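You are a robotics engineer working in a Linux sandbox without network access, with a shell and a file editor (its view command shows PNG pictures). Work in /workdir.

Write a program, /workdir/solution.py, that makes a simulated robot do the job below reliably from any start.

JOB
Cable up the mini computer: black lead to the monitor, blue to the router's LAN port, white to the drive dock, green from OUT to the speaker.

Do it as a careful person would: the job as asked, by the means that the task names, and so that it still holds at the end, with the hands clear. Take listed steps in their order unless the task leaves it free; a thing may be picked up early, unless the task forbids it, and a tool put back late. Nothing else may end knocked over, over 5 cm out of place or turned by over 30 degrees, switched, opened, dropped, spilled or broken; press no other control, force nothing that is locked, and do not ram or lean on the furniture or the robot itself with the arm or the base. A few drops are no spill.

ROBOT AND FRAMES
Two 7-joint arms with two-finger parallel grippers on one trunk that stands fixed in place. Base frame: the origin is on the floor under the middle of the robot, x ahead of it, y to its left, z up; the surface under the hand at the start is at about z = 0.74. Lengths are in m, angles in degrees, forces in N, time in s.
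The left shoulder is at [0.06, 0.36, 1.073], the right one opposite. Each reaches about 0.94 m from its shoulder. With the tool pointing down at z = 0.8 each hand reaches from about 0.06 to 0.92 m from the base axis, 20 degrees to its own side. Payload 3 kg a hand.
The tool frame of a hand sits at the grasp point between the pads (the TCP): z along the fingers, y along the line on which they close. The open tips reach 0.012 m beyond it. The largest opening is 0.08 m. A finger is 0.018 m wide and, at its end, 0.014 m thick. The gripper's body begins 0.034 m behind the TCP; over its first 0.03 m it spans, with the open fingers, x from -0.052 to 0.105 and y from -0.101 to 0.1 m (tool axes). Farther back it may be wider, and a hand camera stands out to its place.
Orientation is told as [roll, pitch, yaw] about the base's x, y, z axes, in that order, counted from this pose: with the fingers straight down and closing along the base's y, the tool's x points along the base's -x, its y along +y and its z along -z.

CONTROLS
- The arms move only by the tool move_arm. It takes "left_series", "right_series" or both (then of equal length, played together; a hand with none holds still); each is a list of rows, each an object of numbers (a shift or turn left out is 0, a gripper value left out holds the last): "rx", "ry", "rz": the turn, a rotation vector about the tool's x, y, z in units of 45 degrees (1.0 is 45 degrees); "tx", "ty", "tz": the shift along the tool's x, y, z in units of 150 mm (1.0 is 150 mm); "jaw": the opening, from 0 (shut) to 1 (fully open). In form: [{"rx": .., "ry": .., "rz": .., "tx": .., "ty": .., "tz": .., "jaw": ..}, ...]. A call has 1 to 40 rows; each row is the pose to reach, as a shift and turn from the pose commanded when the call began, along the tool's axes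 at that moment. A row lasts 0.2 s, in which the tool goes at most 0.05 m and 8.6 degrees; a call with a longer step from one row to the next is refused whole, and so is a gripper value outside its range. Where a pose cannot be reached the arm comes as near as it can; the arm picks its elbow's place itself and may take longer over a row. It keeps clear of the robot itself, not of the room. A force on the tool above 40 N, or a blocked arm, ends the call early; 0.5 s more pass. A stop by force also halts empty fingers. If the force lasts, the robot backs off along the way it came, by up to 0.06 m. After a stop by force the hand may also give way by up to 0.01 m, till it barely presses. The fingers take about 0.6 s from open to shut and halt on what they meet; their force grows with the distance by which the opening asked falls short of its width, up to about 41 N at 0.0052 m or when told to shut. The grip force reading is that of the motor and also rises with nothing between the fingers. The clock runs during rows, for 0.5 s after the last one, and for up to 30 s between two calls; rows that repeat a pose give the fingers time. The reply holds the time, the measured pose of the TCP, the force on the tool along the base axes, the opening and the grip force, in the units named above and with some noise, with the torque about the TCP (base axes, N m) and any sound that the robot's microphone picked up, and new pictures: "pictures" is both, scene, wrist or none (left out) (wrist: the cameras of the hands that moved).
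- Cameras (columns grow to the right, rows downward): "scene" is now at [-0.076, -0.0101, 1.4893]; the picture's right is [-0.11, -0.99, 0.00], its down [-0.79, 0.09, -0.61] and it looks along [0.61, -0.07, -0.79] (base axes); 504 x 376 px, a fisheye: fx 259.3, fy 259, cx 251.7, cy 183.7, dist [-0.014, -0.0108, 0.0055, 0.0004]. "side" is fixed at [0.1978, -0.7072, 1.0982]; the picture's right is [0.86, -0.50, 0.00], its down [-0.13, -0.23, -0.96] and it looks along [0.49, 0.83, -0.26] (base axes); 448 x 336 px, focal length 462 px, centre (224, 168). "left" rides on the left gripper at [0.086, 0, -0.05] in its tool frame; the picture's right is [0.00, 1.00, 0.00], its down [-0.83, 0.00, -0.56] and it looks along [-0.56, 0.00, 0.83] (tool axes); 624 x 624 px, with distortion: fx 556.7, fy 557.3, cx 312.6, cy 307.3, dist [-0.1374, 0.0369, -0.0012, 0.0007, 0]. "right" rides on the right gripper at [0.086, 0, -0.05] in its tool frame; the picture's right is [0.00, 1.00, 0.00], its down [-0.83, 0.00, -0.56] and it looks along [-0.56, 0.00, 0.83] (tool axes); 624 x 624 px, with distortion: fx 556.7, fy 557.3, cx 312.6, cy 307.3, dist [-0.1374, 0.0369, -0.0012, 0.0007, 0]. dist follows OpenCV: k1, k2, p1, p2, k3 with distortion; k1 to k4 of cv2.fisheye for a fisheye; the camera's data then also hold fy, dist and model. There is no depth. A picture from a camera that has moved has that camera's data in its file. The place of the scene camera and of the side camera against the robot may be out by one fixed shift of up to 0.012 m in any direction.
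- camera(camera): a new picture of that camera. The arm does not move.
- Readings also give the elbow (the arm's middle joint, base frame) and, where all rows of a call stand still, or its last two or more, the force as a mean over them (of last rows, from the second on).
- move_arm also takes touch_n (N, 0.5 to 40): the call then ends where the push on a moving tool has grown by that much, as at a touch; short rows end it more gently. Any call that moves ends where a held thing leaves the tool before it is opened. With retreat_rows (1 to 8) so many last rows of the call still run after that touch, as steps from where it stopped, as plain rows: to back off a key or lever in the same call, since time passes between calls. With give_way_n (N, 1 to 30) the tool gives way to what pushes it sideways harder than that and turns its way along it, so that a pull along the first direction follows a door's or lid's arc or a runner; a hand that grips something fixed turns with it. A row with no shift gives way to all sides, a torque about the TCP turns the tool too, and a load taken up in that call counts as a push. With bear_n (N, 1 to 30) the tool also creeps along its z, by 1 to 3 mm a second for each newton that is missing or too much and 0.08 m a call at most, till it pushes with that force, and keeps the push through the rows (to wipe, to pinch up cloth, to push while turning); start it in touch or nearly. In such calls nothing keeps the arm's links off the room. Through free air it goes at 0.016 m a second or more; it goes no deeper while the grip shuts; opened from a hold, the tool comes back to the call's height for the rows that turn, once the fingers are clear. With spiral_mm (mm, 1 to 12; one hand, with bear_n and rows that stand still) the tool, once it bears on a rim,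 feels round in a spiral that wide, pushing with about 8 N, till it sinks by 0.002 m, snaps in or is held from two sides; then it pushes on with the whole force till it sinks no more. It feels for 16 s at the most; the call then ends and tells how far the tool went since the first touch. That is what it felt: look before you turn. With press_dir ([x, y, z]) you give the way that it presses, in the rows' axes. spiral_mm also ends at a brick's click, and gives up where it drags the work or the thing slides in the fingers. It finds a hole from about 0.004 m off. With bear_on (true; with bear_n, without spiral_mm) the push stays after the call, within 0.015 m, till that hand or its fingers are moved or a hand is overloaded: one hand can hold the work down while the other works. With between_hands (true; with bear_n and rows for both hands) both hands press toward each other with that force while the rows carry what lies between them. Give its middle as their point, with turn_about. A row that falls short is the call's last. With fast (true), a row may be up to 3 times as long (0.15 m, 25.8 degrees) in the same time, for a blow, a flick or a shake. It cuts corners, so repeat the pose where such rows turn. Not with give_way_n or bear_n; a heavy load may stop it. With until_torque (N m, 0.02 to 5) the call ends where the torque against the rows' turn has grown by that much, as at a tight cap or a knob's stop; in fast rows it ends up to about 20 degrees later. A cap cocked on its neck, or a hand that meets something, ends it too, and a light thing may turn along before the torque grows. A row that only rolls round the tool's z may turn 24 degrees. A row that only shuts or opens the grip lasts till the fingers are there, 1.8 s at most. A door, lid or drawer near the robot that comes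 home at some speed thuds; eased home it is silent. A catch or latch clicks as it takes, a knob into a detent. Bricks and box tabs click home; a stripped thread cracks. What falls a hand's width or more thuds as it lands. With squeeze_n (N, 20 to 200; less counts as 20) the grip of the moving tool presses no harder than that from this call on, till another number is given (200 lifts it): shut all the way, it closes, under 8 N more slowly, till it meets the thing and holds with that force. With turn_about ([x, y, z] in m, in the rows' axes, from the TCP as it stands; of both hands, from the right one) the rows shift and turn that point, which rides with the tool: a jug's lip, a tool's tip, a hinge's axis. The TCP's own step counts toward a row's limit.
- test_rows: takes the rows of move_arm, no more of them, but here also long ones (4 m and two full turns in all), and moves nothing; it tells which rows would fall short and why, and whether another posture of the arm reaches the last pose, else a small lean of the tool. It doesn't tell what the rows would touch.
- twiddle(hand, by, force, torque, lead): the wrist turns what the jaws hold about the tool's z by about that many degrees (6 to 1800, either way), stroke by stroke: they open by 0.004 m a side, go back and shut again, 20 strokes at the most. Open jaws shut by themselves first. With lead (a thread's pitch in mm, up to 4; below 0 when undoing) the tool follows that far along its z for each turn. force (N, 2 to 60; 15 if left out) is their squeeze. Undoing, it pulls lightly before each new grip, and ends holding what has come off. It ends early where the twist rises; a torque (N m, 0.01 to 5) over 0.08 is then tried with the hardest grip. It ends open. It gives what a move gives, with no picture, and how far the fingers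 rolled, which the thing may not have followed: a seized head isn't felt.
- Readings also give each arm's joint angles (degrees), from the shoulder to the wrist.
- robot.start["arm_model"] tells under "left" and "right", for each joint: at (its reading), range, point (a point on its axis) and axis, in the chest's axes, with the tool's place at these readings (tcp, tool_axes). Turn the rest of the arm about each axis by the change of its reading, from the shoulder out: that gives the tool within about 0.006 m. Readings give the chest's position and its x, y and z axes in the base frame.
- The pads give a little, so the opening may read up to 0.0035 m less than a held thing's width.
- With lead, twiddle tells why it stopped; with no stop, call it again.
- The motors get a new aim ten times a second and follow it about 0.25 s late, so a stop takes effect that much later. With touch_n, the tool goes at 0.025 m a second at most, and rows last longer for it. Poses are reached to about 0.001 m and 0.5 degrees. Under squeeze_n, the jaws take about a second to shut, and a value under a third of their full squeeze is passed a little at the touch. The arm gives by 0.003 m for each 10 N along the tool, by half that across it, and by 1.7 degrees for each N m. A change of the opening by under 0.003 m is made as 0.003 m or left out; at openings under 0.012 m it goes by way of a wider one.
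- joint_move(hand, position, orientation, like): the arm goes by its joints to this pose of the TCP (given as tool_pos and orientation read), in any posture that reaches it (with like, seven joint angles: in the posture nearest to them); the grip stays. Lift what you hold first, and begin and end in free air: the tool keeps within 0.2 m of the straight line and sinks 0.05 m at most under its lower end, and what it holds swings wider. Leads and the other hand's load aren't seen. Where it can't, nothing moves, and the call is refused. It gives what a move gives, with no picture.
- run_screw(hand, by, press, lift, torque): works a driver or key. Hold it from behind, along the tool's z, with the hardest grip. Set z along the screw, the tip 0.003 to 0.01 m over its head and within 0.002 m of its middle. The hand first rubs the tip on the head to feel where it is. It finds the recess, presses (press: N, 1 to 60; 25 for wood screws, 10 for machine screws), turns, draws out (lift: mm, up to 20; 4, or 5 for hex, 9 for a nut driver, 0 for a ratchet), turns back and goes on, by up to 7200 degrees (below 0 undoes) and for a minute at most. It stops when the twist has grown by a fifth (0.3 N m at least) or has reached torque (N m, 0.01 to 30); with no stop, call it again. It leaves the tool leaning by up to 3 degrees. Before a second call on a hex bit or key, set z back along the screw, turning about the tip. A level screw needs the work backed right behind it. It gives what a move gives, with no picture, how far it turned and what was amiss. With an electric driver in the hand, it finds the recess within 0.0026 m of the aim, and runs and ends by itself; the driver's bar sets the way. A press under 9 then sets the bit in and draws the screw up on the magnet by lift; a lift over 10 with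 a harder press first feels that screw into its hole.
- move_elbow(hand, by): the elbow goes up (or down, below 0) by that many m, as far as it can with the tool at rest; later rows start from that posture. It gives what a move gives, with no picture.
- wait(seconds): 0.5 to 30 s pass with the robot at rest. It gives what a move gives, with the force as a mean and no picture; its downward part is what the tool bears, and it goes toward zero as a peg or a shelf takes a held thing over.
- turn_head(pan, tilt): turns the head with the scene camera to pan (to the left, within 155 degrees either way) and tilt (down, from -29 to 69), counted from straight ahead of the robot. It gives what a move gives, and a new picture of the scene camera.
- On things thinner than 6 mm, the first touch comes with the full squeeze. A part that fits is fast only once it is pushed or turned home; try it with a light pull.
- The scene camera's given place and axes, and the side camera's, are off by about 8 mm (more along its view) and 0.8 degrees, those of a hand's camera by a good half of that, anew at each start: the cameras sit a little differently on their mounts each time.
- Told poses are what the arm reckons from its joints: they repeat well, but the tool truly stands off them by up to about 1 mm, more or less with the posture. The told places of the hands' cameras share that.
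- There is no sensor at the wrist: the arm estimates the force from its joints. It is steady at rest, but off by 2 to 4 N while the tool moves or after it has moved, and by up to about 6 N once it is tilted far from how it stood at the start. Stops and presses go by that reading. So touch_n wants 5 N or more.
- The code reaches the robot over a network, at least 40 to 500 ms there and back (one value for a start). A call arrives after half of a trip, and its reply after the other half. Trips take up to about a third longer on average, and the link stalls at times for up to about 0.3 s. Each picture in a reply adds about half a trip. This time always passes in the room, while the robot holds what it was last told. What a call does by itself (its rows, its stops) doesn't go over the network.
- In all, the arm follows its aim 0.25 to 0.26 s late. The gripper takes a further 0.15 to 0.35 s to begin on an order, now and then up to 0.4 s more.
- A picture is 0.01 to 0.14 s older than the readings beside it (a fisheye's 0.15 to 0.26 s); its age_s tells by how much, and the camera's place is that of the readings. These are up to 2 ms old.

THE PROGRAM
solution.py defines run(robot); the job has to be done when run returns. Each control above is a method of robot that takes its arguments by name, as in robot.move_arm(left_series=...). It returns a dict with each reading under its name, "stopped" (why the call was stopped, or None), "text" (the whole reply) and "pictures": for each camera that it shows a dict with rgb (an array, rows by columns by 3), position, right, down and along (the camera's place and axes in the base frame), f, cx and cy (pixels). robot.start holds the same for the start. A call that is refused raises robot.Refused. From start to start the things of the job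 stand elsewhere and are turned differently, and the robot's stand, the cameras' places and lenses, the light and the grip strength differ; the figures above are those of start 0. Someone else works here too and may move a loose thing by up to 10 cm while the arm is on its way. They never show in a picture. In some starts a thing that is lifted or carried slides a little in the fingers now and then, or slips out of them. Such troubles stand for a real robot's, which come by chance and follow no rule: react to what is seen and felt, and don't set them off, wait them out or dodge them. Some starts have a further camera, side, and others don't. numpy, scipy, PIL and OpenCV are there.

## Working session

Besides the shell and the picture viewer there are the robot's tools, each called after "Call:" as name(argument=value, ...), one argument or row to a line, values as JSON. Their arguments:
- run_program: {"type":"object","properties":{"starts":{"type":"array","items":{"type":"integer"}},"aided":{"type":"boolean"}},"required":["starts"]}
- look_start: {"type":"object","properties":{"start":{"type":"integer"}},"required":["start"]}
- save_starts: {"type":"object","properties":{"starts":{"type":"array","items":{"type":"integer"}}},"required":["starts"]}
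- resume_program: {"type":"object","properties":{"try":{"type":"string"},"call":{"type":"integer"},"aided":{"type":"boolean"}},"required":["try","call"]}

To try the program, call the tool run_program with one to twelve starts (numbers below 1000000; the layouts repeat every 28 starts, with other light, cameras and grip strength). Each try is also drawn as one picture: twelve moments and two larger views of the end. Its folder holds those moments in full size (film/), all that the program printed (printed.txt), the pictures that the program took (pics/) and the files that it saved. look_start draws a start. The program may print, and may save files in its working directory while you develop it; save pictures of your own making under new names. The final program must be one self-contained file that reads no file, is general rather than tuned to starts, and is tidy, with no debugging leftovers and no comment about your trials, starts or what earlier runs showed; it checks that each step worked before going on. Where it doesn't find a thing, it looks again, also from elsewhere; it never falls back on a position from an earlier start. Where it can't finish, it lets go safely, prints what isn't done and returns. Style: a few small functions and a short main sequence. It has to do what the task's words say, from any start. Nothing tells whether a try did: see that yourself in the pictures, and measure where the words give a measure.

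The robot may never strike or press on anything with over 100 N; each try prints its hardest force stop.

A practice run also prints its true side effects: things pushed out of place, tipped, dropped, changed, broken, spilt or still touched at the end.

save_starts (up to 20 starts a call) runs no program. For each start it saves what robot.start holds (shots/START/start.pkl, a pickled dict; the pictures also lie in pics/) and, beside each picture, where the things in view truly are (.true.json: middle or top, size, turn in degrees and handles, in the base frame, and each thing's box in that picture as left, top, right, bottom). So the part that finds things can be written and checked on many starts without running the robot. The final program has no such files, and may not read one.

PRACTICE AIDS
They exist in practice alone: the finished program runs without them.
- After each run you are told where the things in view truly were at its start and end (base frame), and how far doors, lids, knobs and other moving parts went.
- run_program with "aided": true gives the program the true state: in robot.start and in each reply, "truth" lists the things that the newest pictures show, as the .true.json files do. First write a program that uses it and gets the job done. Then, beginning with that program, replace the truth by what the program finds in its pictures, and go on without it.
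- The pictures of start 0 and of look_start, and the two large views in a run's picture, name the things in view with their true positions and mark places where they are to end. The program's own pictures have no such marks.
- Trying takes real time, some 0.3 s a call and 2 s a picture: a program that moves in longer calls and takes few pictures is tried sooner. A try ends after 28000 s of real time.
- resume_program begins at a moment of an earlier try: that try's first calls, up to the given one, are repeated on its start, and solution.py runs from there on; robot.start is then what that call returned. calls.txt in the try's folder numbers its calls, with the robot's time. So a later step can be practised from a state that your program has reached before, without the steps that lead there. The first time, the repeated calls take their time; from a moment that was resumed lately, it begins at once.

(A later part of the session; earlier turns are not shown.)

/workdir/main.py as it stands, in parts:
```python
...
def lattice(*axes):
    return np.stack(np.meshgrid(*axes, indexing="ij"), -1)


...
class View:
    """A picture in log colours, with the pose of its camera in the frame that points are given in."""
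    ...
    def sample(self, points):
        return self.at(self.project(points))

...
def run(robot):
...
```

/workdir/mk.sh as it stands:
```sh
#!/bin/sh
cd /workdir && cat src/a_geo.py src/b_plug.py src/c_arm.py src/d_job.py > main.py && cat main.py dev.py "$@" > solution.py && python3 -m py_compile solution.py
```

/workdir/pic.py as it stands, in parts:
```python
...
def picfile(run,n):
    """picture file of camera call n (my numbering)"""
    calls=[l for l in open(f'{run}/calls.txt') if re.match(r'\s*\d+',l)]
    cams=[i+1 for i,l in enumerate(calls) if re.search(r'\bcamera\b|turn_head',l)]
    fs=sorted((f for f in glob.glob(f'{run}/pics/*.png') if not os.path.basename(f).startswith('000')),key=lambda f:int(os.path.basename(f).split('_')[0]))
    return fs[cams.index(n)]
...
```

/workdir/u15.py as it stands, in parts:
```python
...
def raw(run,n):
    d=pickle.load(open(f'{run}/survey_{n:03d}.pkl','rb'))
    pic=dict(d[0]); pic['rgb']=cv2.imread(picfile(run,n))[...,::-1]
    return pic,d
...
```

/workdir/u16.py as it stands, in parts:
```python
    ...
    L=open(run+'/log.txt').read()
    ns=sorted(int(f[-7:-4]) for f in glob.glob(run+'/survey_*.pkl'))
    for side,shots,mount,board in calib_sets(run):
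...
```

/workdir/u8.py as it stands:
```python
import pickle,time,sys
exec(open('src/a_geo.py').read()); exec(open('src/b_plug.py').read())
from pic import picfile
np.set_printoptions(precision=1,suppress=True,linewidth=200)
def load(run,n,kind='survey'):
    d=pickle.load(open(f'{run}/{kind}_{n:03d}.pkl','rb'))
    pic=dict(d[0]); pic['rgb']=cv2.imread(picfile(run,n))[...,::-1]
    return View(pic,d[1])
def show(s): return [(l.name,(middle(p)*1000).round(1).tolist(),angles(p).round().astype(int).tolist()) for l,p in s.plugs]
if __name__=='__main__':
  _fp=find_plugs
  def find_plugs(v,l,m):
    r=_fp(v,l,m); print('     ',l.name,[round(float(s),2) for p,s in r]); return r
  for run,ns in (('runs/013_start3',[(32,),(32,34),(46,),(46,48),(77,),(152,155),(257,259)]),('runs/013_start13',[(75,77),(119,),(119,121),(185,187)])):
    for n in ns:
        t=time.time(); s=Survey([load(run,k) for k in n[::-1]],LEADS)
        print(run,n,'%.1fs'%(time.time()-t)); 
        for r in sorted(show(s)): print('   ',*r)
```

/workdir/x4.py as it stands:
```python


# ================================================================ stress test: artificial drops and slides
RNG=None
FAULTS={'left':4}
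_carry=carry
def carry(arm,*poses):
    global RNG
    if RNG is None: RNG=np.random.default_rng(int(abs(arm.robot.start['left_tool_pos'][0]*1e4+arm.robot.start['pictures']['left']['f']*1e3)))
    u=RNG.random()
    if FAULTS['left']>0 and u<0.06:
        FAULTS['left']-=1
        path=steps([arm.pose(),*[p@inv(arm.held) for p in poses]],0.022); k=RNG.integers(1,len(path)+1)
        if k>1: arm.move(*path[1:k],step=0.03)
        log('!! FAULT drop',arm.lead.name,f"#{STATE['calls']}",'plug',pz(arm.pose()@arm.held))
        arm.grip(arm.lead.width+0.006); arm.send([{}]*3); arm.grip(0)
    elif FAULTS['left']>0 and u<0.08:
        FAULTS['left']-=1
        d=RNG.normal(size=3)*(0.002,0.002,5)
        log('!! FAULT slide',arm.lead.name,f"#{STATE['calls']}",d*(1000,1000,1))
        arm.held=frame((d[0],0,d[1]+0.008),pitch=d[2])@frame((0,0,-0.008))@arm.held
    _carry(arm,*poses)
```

```bash
cd /workdir && python3 - <<'E'
import json,glob
seen={}
for f in glob.glob('shots/0/pics/*.true.json'):
    d=json.load(open(f))
    T=d if isinstance(d,list) else d.get('things',d)
    for t in T: seen[(t['name'],str(t.get('centre')))]={k:v for k,v in t.items() if k not in('box',)}
for v in seen.values(): print(v)
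E
```

```text
{'name': 'black lead', 'centre': [0.673, 0.22, 0.749], 'corners': [[0.69, 0.102, 0.752], [0.696, 0.318, 0.748], [0.666, 0.323, 0.748], [0.648, 0.104, 0.752]], 'top_z': 0.752}
{'name': 'black plug', 'centre': [0.689, 0.075, 0.752], 'size': [0.02, 0.012, 0.039], 'yaw': 178.0, 'tilt': 90, 'foot_top_z': [0.746, 0.758]}
{'name': 'black plug', 'centre': [0.647, 0.076, 0.752], 'size': [0.02, 0.012, 0.039], 'yaw': 178.0, 'tilt': 90, 'foot_top_z': [0.746, 0.758]}
{'name': 'blue lead', 'centre': [0.597, 0.222, 0.749], 'corners': [[0.614, 0.105, 0.753], [0.614, 0.323, 0.748], [0.587, 0.322, 0.748], [0.572, 0.106, 0.753]], 'top_z': 0.753}
{'name': 'blue plug', 'centre': [0.613, 0.075, 0.753], 'size': [0.015, 0.014, 0.043], 'yaw': 178.0, 'tilt': 90, 'foot_top_z': [0.746, 0.76]}
{'name': 'blue plug', 'centre': [0.571, 0.077, 0.753], 'size': [0.015, 0.014, 0.043], 'yaw': 178.0, 'tilt': 90, 'foot_top_z': [0.746, 0.76]}
{'name': 'white lead', 'centre': [0.582, -0.227, 0.748], 'corners': [[0.59, -0.332, 0.748], [0.607, -0.111, 0.751], [0.565, -0.11, 0.751], [0.562, -0.33, 0.748]], 'top_z': 0.751}
{'name': 'white plug', 'centre': [0.608, -0.084, 0.751], 'size': [0.017, 0.011, 0.039], 'yaw': -2.0, 'tilt': 90, 'foot_top_z': [0.746, 0.757]}
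{'name': 'white plug', 'centre': [0.566, -0.082, 0.751], 'size': [0.017, 0.011, 0.039], 'yaw': -2.0, 'tilt': 90, 'foot_top_z': [0.746, 0.757]}
{'name': 'green lead', 'centre': [0.658, -0.23, 0.748], 'corners': [[0.666, -0.334, 0.748], [0.683, -0.114, 0.751], [0.641, -0.112, 0.751], [0.638, -0.332, 0.748]], 'top_z': 0.751}
{'name': 'green plug', 'centre': [0.684, -0.084, 0.751], 'size': [0.011, 0.011, 0.044], 'yaw': -2.0, 'tilt': 90, 'foot_top_z': [0.746, 0.757]}
{'name': 'green plug', 'centre': [0.642, -0.082, 0.751], 'size': [0.011, 0.011, 0.044], 'yaw': -2.0, 'tilt': 90, 'foot_top_z': [0.746, 0.757]}
{'name': 'speaker', 'centre': [0.786, -0.304, 0.821], 'size': [0.1, 0.1, 0.15], 'yaw': -92.0, 'tilt': 0, 'foot_top_z': [0.746, 0.896]}
{'name': 'drive dock', 'centre': [0.79, -0.174, 0.807], 'size': [0.104, 0.1, 0.122], 'yaw': -92.0, 'tilt': 0, 'foot_top_z': [0.746, 0.868]}
{'name': 'small monitor', 'centre': [0.805, 0.303, 0.837], 'size': [0.172, 0.1, 0.182], 'yaw': -92.0, 'tilt': 0, 'foot_top_z': [0.746, 0.928]}
{'name': 'door lever', 'centre': [0.389, 0.572, 1.021], 'handles': [[0.358, 0.494, 1.022]], 'moves': 'turns', 'axis': [0.0, -1.0, 0.0], 'pivot': [0.428, 0.552, 1.02], 'now': -0.0, 'shut_open': [0.0, 40.0]}
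```

Call:
run_program(
  starts=[2003,2010,2017,2024,2031,2038],
  aided=false,
)

```text
start 2003: the program ran to its end; ended at 521 s after 308 calls; force stops 0; side effects: none; picture: runs/020_start2003/film.png
truly, at the start (base frame, m): black lead middle [0.67, 0.275, 0.749]; black plug middle [0.706, 0.134, 0.752], turned -174.0 degrees; black plug middle [0.665, 0.13, 0.752], turned -174.0 degrees; blue lead middle [0.594, 0.267, 0.749]; blue plug middle [0.631, 0.124, 0.753], turned -174.0 degrees; blue plug middle [0.589, 0.12, 0.753], turned -174.0 degrees; white lead middle [0.643, -0.18, 0.748]; white plug middle [0.648, -0.034, 0.751], turned 6.0 degrees; white plug middle [0.606, -0.039, 0.751], turned 6.0 degrees; green lead middle [0.718, -0.172, 0.748]; green plug middle [0.723, -0.023, 0.751], turned 6.0 degrees; green plug middle [0.682, -0.028, 0.751], turned 6.0 degrees; speaker middle [0.855, -0.227, 0.821], turned -84.0 degrees; drive dock middle [0.841, -0.098, 0.807], turned -84.0 degrees; teal job board middle [0.736, 0.056, 0.766], turned -84.0 degrees; mini computer middle [0.823, 0.066, 0.777], turned -84.0 degrees
truly, at the end (base frame, m): black lead middle [0.636, 0.236, 0.761]; black plug middle [0.756, 0.125, 0.78], turned -86.0 degrees; black plug middle [0.729, 0.369, 0.78], turned -81.0 degrees; blue lead middle [0.614, 0.146, 0.758]; blue plug middle [0.75, 0.199, 0.78], turned -84.0 degrees; blue plug middle [0.762, 0.092, 0.78], turned -85.0 degrees; white lead middle [0.641, -0.061, 0.759]; white plug middle [0.781, -0.105, 0.78], turned -83.0 degrees; white plug middle [0.763, 0.056, 0.78], turned -80.0 degrees; green lead middle [0.686, -0.118, 0.764]; green plug middle [0.769, 0.024, 0.78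], turned -83.0 degrees; green plug middle [0.797, -0.234, 0.78], turned -84.0 degrees; door lever middle [0.389, 0.622, 1.021], turned to -0.0 degrees (shut 0.0, open 40.0); small monitor middle [0.79, 0.376, 0.837], turned -84.0 degrees
truly, parts that move: door lever turns from 0 (shut) to 40 (open) degrees: -0 at the start, -0 to -0 on the way, -0 at the end
All four leads are plugged in at both ends.

start 2010: the program ran to its end; ended at 559 s after 324 calls; force stops 0; side effects: none; picture: runs/020_start2010/film.png
truly, at the start (base frame, m): black lead middle [0.706, 0.333, 0.749]; black plug middle [0.733, 0.19, 0.752], turned -178.0 degrees; black plug middle [0.691, 0.188, 0.752], turned -178.0 degrees; blue lead middle [0.63, 0.33, 0.749]; blue plug middle [0.657, 0.184, 0.753], turned -178.0 degrees; blue plug middle [0.615, 0.183, 0.753], turned -178.0 degrees; white lead middle [0.648, -0.12, 0.748]; white plug middle [0.664, 0.026, 0.751], turned 2.0 degrees; white plug middle [0.622, 0.024, 0.751], turned 2.0 degrees; green lead middle [0.724, -0.117, 0.748]; green plug middle [0.739, 0.031, 0.751], turned 2.0 degrees; green plug middle [0.698, 0.029, 0.751], turned 2.0 degrees; door lever middle [0.389, 0.672, 1.021], turned to -0.0 degrees (shut 0.0, open 40.0); speaker middle [0.857, -0.181, 0.821], turned -88.0 degrees; drive dock middle [0.852, -0.051, 0.807], turned -88.0 degrees
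truly, at the end (base frame, m): black lead middle [0.672, 0.298, 0.761]; black plug middle [0.782, 0.178, 0.78], turned -93.0 degrees; black plug middle [0.772, 0.422, 0.78], turned -86.0 degrees; blue lead middle [0.641, 0.207, 0.758]; blue plug middle [0.781, 0.251, 0.78], turned -88.0 degrees; blue plug middle [0.785, 0.143, 0.78], turned -89.0 degrees; white lead middle [0.654, -0.001, 0.759]; white plug middle [0.791, -0.055, 0.78], turned -87.0 degrees; white plug middle [0.785, 0.108, 0.78], turned -84.0 degrees; green lead middle [0.695, -0.061, 0.763]; green plug middle [0.789, 0.075, 0.78], turned -87.0 degrees; green plug middle [0.798, -0.184, 0.78], turned -88.0 degrees; door lever middle [0.389, 0.672, 1.021], turned to -0.0 degrees (shut 0.0, open 40.0)
truly, parts that move: door lever turns from 0 (shut) to 40 (open) degrees: -0 at the start, -0 to -0 on the way, -0 at the end
All four leads are plugged in at both ends.

start 2017: the program ran to its end; ended at 537 s after 310 calls; force stops 0; side effects: none; picture: runs/020_start2017/film.png
truly, at the start (base frame, m): black lead middle [0.725, 0.283, 0.749]; black plug middle [0.729, 0.137, 0.752], turned 173.0 degrees; black plug middle [0.688, 0.142, 0.752], turned 173.0 degrees; blue lead middle [0.65, 0.292, 0.749]; blue plug middle [0.654, 0.144, 0.753], turned 173.0 degrees; blue plug middle [0.612, 0.149, 0.753], turned 173.0 degrees; white lead middle [0.597, -0.155, 0.748]; white plug middle [0.635, -0.014, 0.751], turned -7.0 degrees; white plug middle [0.593, -0.009, 0.751], turned -7.0 degrees; green lead middle [0.672, -0.164, 0.748]; green plug middle [0.711, -0.02, 0.751], turned -7.0 degrees; green plug middle [0.669, -0.015, 0.751], turned -7.0 degrees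; speaker middle [0.794, -0.248, 0.821], turned -97.0 degrees; drive dock middle [0.809, -0.119, 0.807], turned -97.0 degrees; door lever middle [0.389, 0.622, 1.021], turned to -0.0 degrees (shut 0.0, open 40.0); mini computer middle [0.828, 0.045, 0.777], turned -97.0 degrees
truly, at the end (base frame, m): black lead middle [0.68, 0.252, 0.76]; black plug middle [0.776, 0.118, 0.78], turned -100.0 degrees; black plug middle [0.804, 0.361, 0.78], turned -94.0 degrees; blue lead middle [0.641, 0.169, 0.758]; blue plug middle [0.786, 0.191, 0.78], turned -97.0 degrees; blue plug middle [0.774, 0.084, 0.78], turned -99.0 degrees; white lead middle [0.622, -0.037, 0.759]; white plug middle [0.748, -0.112, 0.78], turned -97.0 degrees; white plug middle [0.768, 0.049, 0.78], turned -95.0 degrees; green lead middle [0.652, -0.103, 0.763]; green plug middle [0.766, 0.016, 0.78], turned -97.0 degrees; green plug middle [0.736, -0.242, 0.78], turned -97.0 degrees; door lever middle [0.389, 0.622, 1.021], turned to -0.0 degrees (shut 0.0, open 40.0)
truly, parts that move: door lever turns from 0 (shut) to 40 (open) degrees: -0 at the start, -0 to -0 on the way, -0 at the end
All four leads are plugged in at both ends.

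start 2024: the program ran to its end; ended at 548 s after 323 calls; force stops 0; side effects: none; picture: runs/020_start2024/film.png
truly, at the start (base frame, m): black lead middle [0.698, 0.279, 0.749]; black plug middle [0.712, 0.134, 0.752], turned 177.0 degrees; black plug middle [0.67, 0.136, 0.752], turned 177.0 degrees; blue lead middle [0.622, 0.283, 0.749]; blue plug middle [0.636, 0.136, 0.753], turned 177.0 degrees; blue plug middle [0.594, 0.138, 0.753], turned 177.0 degrees; white lead middle [0.6, -0.166, 0.748]; white plug middle [0.628, -0.023, 0.751], turned -3.0 degrees; white plug middle [0.586, -0.021, 0.751], turned -3.0 degrees; green lead middle [0.676, -0.17, 0.748]; green plug middle [0.704, -0.024, 0.751], turned -3.0 degrees; green plug middle [0.662, -0.022, 0.751], turned -3.0 degrees; speaker middle [0.802, -0.247, 0.821], turned -93.0 degrees; door lever middle [0.389, 0.622, 1.021], turned to -0.0 degrees (shut 0.0, open 40.0); drive dock middle [0.809, -0.117, 0.807], turned -93.0 degrees; small monitor middle [0.832, 0.36, 0.837], turned -93.0 degrees
truly, at the end (base frame, m): black lead middle [0.663, 0.249, 0.762]; black plug middle [0.76, 0.118, 0.78], turned -96.0 degrees; black plug middle [0.772, 0.362, 0.78], turned -91.0 degrees; blue lead middle [0.621, 0.156, 0.758]; blue plug middle [0.765, 0.192, 0.78], turned -93.0 degrees; blue plug middle [0.76, 0.084, 0.78], turned -95.0 degrees; white lead middle [0.617, -0.048, 0.759]; white plug middle [0.748, -0.114, 0.78], turned -92.0 degrees; white plug middle [0.757, 0.049, 0.78], turned -90.0 degrees; green lead middle [0.651, -0.112, 0.763]; green plug middle [0.757, 0.015, 0.78], turned -93.0 degrees; green plug middle [0.744, -0.244, 0.78], turned -93.0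 degrees; door lever middle [0.389, 0.622, 1.021], turned to -0.0 degrees (shut 0.0, open 40.0)
truly, parts that move: door lever turns from 0 (shut) to 40 (open) degrees: -0 at the start, -0 to -0 on the way, -0 at the end
All four leads are plugged in at both ends.

start 2031: the program ran to its end; ended at 547 s after 325 calls; force stops 0; side effects: none; picture: runs/020_start2031/film.png
truly, at the start (base frame, m): black lead middle [0.67, 0.275, 0.749]; black plug middle [0.706, 0.134, 0.752], turned -174.0 degrees; black plug middle [0.665, 0.129, 0.752], turned -174.0 degrees; blue lead middle [0.595, 0.267, 0.749]; blue plug middle [0.631, 0.124, 0.753], turned -174.0 degrees; blue plug middle [0.589, 0.119, 0.753], turned -174.0 degrees; white lead middle [0.642, -0.18, 0.748]; white plug middle [0.648, -0.034, 0.751], turned 6.0 degrees; white plug middle [0.606, -0.039, 0.751], turned 6.0 degrees; green lead middle [0.718, -0.172, 0.748]; green plug middle [0.723, -0.024, 0.751], turned 6.0 degrees; green plug middle [0.682, -0.028, 0.751], turned 6.0 degrees; small monitor middle [0.79, 0.376, 0.837], turned -84.0 degrees; router middle [0.806, 0.227, 0.816], turned -84.0 degrees; speaker middle [0.855, -0.228, 0.821], turned -84.0 degrees; drive dock middle [0.841, -0.099, 0.807], turned -84.0 degrees
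truly, at the end (base frame, m): black lead middle [0.639, 0.238, 0.762]; black plug middle [0.756, 0.126, 0.78], turned -87.0 degrees; black plug middle [0.73, 0.369, 0.78], turned -83.0 degrees; blue lead middle [0.614, 0.144, 0.758]; blue plug middle [0.75, 0.198, 0.78], turned -83.0 degrees; blue plug middle [0.762, 0.091, 0.78], turned -85.0 degrees; white lead middle [0.641, -0.061, 0.759]; white plug middle [0.78, -0.105, 0.78], turned -83.0 degrees; white plug middle [0.763, 0.057, 0.78], turned -82.0 degrees; green lead middle [0.687, -0.118, 0.764]; green plug middle [0.769, 0.024, 0.78], turned -84.0 degrees; green plug middle [0.797, -0.234, 0.78], turned -84.0 degrees; door lever middle [0.389, 0.622, 1.021], turned to -0.0 degrees (shut 0.0, open 40.0); small monitor middle [0.79, 0.376, 0.837], turned -84.0 degrees
truly, parts that move: door lever turns from 0 (shut) to 40 (open) degrees: -0 at the start, -0 to -0 on the way, -0 at the end
All four leads are plugged in at both ends.

start 2038: the program ran to its end; ended at 568 s after 310 calls; force stops 0; side effects: none; picture: runs/020_start2038/film.png
truly, at the start (base frame, m): black lead middle [0.706, 0.333, 0.749]; black plug middle [0.733, 0.19, 0.752], turned -178.0 degrees; black plug middle [0.691, 0.188, 0.752], turned -178.0 degrees; blue lead middle [0.63, 0.33, 0.749]; blue plug middle [0.657, 0.185, 0.753], turned -178.0 degrees; blue plug middle [0.615, 0.183, 0.753], turned -178.0 degrees; white lead middle [0.648, -0.119, 0.748]; white plug middle [0.664, 0.026, 0.751], turned 2.0 degrees; white plug middle [0.622, 0.024, 0.751], turned 2.0 degrees; green lead middle [0.724, -0.116, 0.748]; green plug middle [0.739, 0.031, 0.751], turned 2.0 degrees; green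 plug middle [0.698, 0.03, 0.751], turned 2.0 degrees; door lever middle [0.389, 0.672, 1.021], turned to -0.0 degrees (shut 0.0, open 40.0); speaker middle [0.857, -0.181, 0.821], turned -88.0 degrees; drive dock middle [0.852, -0.051, 0.807], turned -88.0 degrees
truly, at the end (base frame, m): black lead middle [0.668, 0.296, 0.761]; black plug middle [0.783, 0.178, 0.78], turned -89.0 degrees; black plug middle [0.772, 0.423, 0.78], turned -86.0 degrees; blue lead middle [0.642, 0.208, 0.758]; blue plug middle [0.781, 0.251, 0.78], turned -87.0 degrees; blue plug middle [0.785, 0.144, 0.78], turned -89.0 degrees; white lead middle [0.654, 0.0, 0.759]; white plug middle [0.791, -0.054, 0.78], turned -86.0 degrees; white plug middle [0.784, 0.109, 0.78], turned -85.0 degrees; green lead middle [0.695, -0.06, 0.764]; green plug middle [0.789, 0.076, 0.78], turned -88.0 degrees; green plug middle [0.8, -0.183, 0.78], turned -88.0 degrees; door lever middle [0.389, 0.672, 1.021], turned to -0.0 degrees (shut 0.0, open 40.0)
truly, parts that move: door lever turns from 0 (shut) to 40 (open) degrees: -0 at the start, -0 to -0 on the way, -0 at the end
All four leads are plugged in at both ends.
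```

```bash
cd /workdir; python3 brief.py runs/020_*
```

```text
== runs/020_start2003  cal 27 cal 33
  l monitor        #51[1.3 -0.2 0.2 | 0.8 -0.6 0.0]0.90 SNAP
  l computer VIDEO #81[-0.6 -0.3 -0.3 | 1.5 0.1 0.0]0.77 SNAP
  l router LAN     #112[-1.9 -0.2 0.9 | 3.6 0.2 -0.2]0.84 SNAP
  l computer NET   #142[-1.3 -0.1 0.0 | 0.0 0.8 -0.0]0.91 SNAP
  r drive dock     #174[-0.4 -0.3 0.1 | 0.3 -0.3 0.2]1.00 SNAP
  r computer USB   #204[-0.5 -0.3 -0.5 | 0.8 -0.4 0.2]1.00 SNAP
  r speaker        #234[-0.4 -0.2 -0.8 | -4.0 -0.0 0.3]0.89 SNAP +shift
  r computer OUT   #279[-1.8 -0.3 0.9 | 0.8 0.6 -0.0]0.98 SNAP
  END real 863 s last seen 0.6 0.3 -0.4 0.1 -0.3 -0.6 0.1 -0.1
== runs/020_start2010  cal 35 cal 34
  l monitor        #51[-0.3 0.3 -0.5 | 3.0 0.4 0.2]0.81 SNAP +shift
  l computer VIDEO #95[-0.3 0.1 -0.3 | 1.2 0.1 0.2]0.89 SNAP
  l router LAN     #126[-1.4 0.2 -0.5 | -0.6 0.9 -0.2]0.94 SNAP
  l computer NET   #156[-1.1 0.2 0.2 | -0.2 0.4 -0.2]0.92 SNAP
  r drive dock     #188[-0.8 -0.2 0.2 | -1.3 -0.3 0.0]1.00 SNAP
  r computer USB   #218[-0.4 -0.3 0.0 | 0.2 -0.1 -0.1]1.00 SNAP
  r speaker        #249[0.6 -0.0 0.1 | -2.5 0.7 0.2]0.88 SNAP +shift
  l computer OUT   #295[-0.7 0.2 1.0 | -3.3 0.0 0.0]0.97 SNAP
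  END real 923 s last seen -0.3 -0.2 -0.8 -0.3 -1.0 -0.6 -1.0 -0.2
== runs/020_start2017  cal 37 cal 27
  l monitor        #53[-0.1 0.0 -1.0 | 0.1 0.3 0.3]0.83 SNAP
  l computer VIDEO #83[0.4 -0.2 0.5 | -0.2 -0.9 0.3]0.79 SNAP
  l router LAN     #113[-2.1 -0.0 0.2 | -0.1 0.5 -0.1]0.87 SNAP
  l computer NET   #143[-2.2 0.0 -0.1 | -1.1 0.7 0.0]0.93 SNAP
  r drive dock     #175[0.2 0.4 0.6 | -0.5 -0.2 0.1]1.00 SNAP
  r computer USB   #205[0.1 0.4 -0.3 | -0.3 -0.5 0.2]1.00 SNAP
  r speaker        #235[0.9 0.5 0.1 | -1.4 -0.2 0.1]0.86 SNAP +shift
  l computer OUT   #281[-0.6 0.1 -0.1 | -0.8 1.0 0.2]0.99 SNAP
  END real 829 s last seen 0.5 0.8 -0.7 -0.3 -0.4 0.1 1.1 -0.2
== runs/020_start2024  cal 36 cal 37
  l monitor        #51[2.6 -0.0 -1.5 | -0.0 -1.4 -0.7]0.76* SNAP +shift
  l computer VIDEO #95[0.7 0.2 0.2 | 4.3 -3.3 0.0]0.92 SNAP
  l router LAN     #126[-1.8 0.1 0.5 | -0.5 1.3 -0.0]0.87 SNAP
  l computer NET   #156[-1.6 0.2 0.5 | -0.3 0.7 0.1]0.89 SNAP
  r drive dock     #188[-0.2 0.2 -0.0 | -1.6 -0.4 0.3]1.00 SNAP
  r computer USB   #218[-0.4 0.2 0.3 | -0.5 -0.2 0.2]1.00 SNAP
  r speaker        #248[1.2 0.1 0.3 | -4.7 -1.3 0.1]0.99 SNAP +shift
  l computer OUT   #294[-3.0 0.1 1.4 | -0.3 0.9 0.1]0.93 SNAP
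  END real 916 s last seen 1.8 0.9 -0.1 0.7 -0.4 -0.4 0.6 -0.2
== runs/020_start2031  cal 31 cal 41
  l monitor        #54[2.2 -0.3 -1.7 | 2.0 -1.3 -0.2]0.84 SNAP +shift
  l computer VIDEO #98[-0.0 -0.8 -0.5 | 1.4 0.3 -0.1]0.79 SNAP
  l router LAN     #129[-0.9 -0.4 -0.4 | -0.8 0.4 0.0]0.84 SNAP
  l computer NET   #159[-1.5 -0.5 0.4 | -2.0 0.8 0.0]0.88 SNAP
  r drive dock     #191[-0.8 0.4 -0.8 | 1.0 0.1 -0.0]0.98 SNAP
  r computer USB   #221[-0.3 0.4 -0.0 | -0.1 -0.4 0.0]1.00 SNAP
  r speaker        #251[0.4 0.3 0.3 | -1.0 0.5 -0.1]0.87 SNAP +shift
  r computer OUT   #296[-1.4 0.2 0.4 | -0.2 0.7 -0.0]0.98 SNAP
  END real 905 s last seen 1.0 -0.3 -0.4 -0.2 -0.9 -0.5 0.1 -0.7
== runs/020_start2038  cal 33 cal 41
  l monitor        #51[1.6 0.3 -1.3 | 0.4 -0.1 0.2]0.94 SNAP
  l computer VIDEO #81[0.6 0.2 -0.7 | 1.2 -0.7 0.1]0.85 SNAP
  l router LAN     #112[-1.4 0.2 0.7 | 0.4 0.8 -0.1]0.81 SNAP
  l computer NET   #142[-1.6 0.3 0.5 | 1.5 1.0 0.0]0.90 spiral SNAP
  r drive dock     #175[0.1 0.4 -1.3 | 0.2 -2.4 0.1]1.00 SNAP
  r computer USB   #205[-0.8 0.2 0.1 | 0.4 -0.4 0.0]1.00 SNAP
  r speaker        #235[0.9 0.2 0.0 | -2.3 0.0 -0.1]0.94 SNAP +shift
  l computer OUT   #281[-0.5 0.2 0.4 | -1.2 -1.7 0.0]0.96 SNAP
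  END real 883 s last seen 1.1 1.1 -0.3 -0.2 -1.0 -1.3 1.1 -0.9
```

View /workdir/runs/020_start2010/film.png

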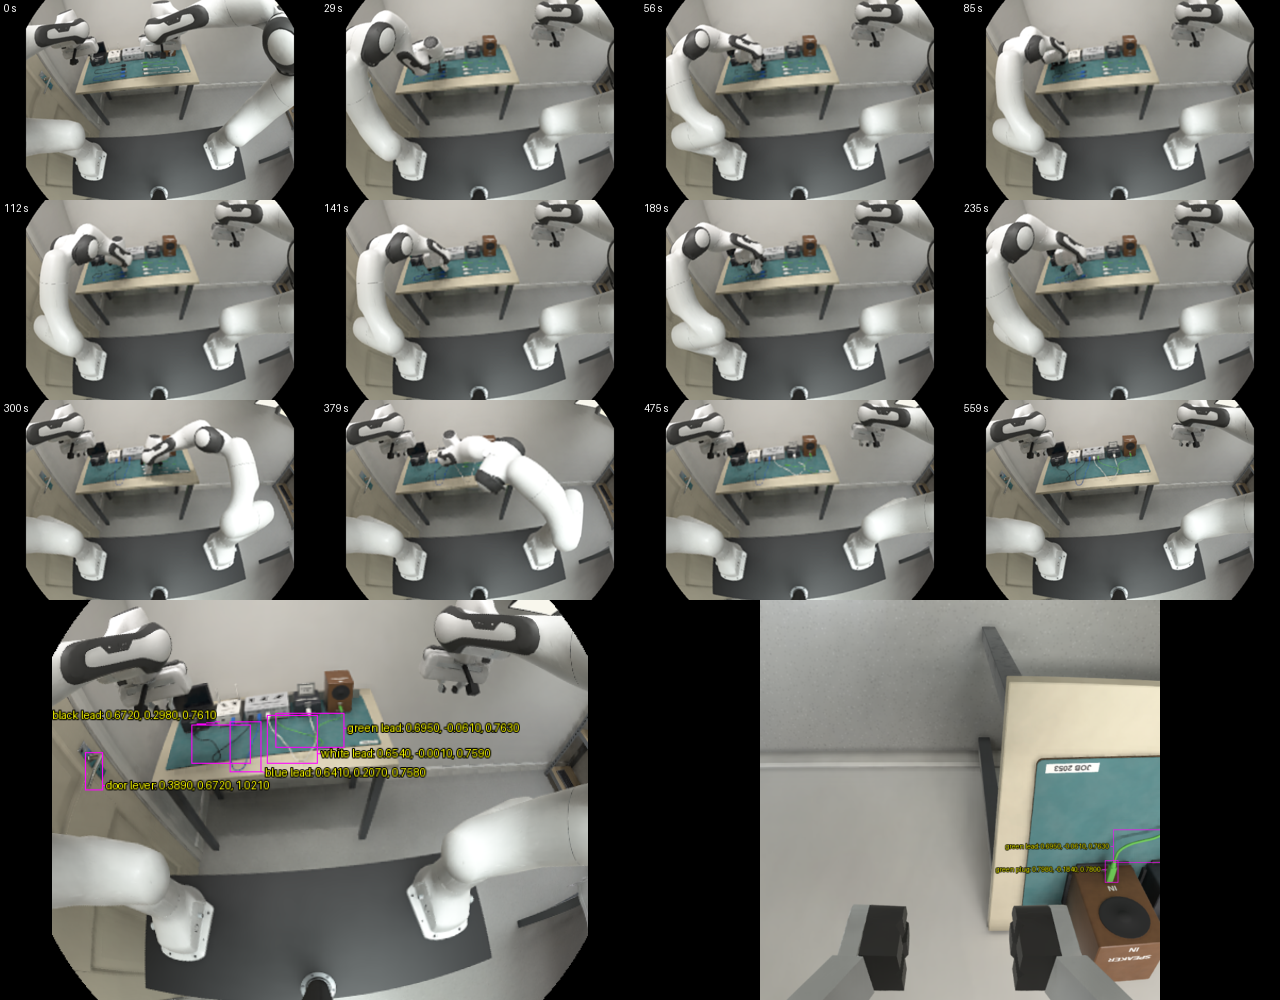

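```bash
cd /workdir && cat > u19.py <<'E'
from u8 import *
import glob,os
def strip(run):
    ns=sorted(int(f[-7:-4]) for f in glob.glob(run+'/survey_*.pkl'))
    D=[pickle.load(open(f'{run}/survey_{n:03d}.pkl','rb')) for n in ns[:20]]
    last=pickle.load(open(f'{run}/survey_{ns[14]:03d}.pkl','rb'))
    grid=lattice([0],np.arange(0.215,-0.095,-0.00045),np.arange(0.058,0.012,-0.00045))[0].transpose(1,0,2)
    pic=dict(D[8][0]); pic['rgb']=cv2.imread(picfile(run,ns[8]))[...,::-1]
    pose=inv(last[4])@D[8][4]@D[8][5]@last[2]
    v=View(pic,pose); im=np.nan_to_num(np.exp(v.sample(grid))-12).clip(0,255).astype(np.uint8)[...,::-1].copy()
    cv2.putText(im,run.split('start')[1],(2,12),0,0.45,(0,0,255),1)
    return im
S=[strip(r) for r in sys.argv[1:]]
if len(S)%2: S.append(S[0]*0)
cv2.imwrite('v/a.png',np.vstack([np.hstack(S[i:i+2]) for i in range(0,len(S),2)]))
E
python3 u19.py runs/016_* runs/017_* runs/018_* runs/020_*
```

```text
(no output)
```

View /workdir/v/a.png

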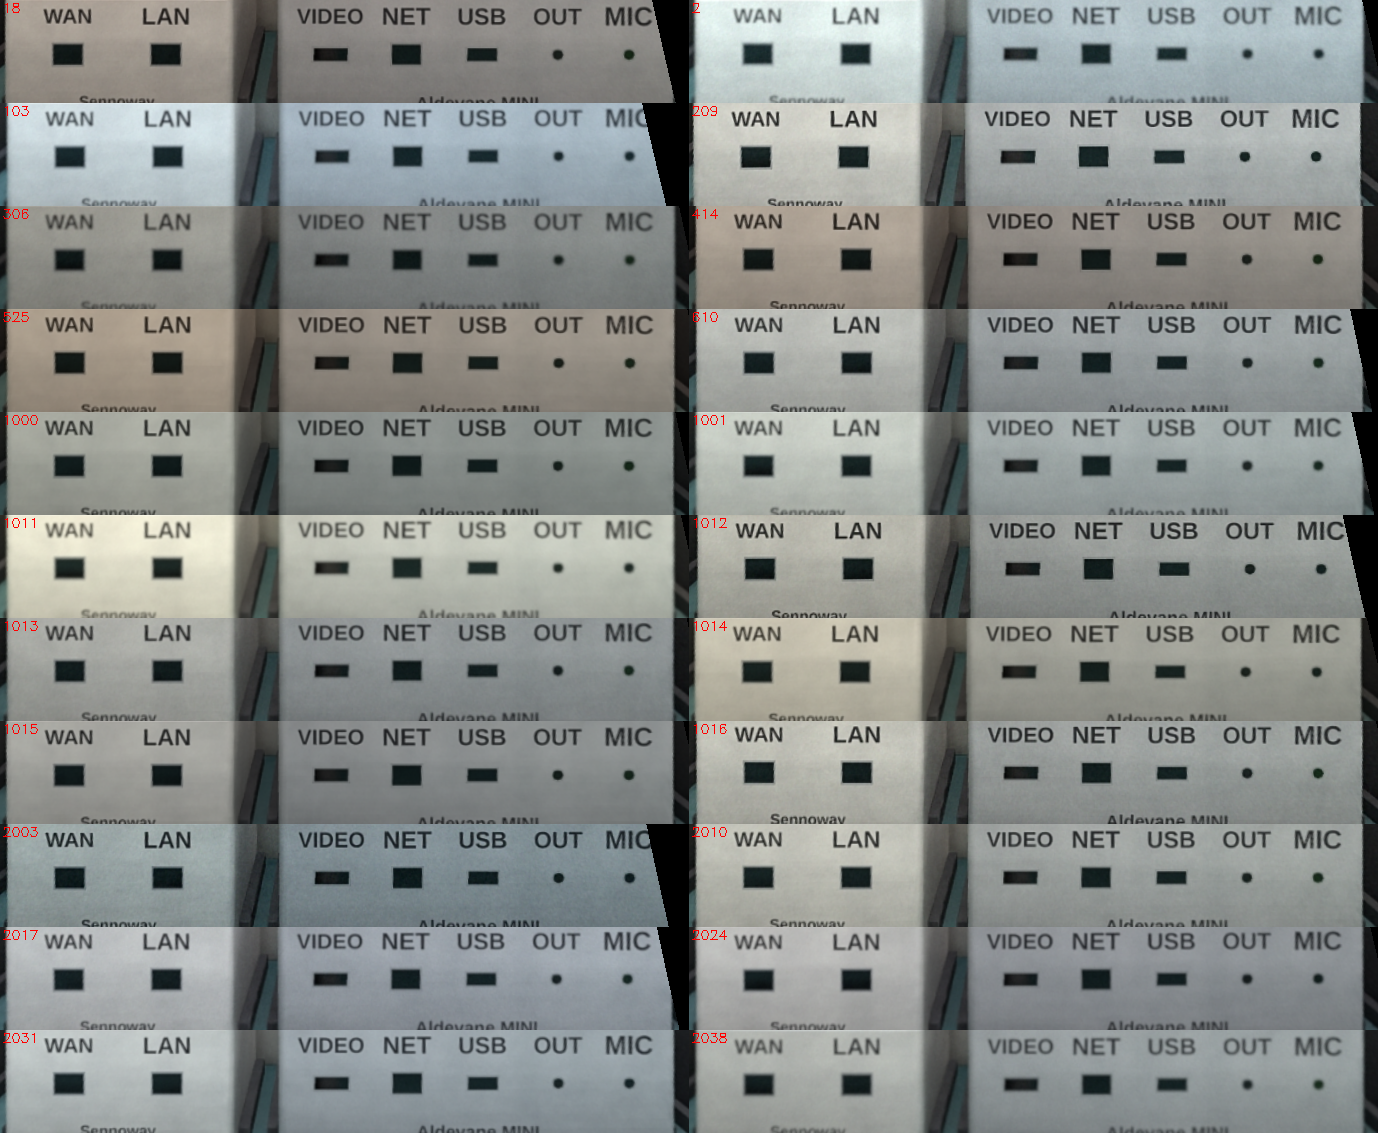

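```bash
cd /workdir && ./mk.sh x4.py && tail -3 solution.py
```

```text
        log('!! FAULT slide',arm.lead.name,f"#{STATE['calls']}",d*(1000,1000,1))
        arm.held=frame((d[0],0,d[1]+0.008),pitch=d[2])@frame((0,0,-0.008))@arm.held
    _carry(arm,*poses)
```

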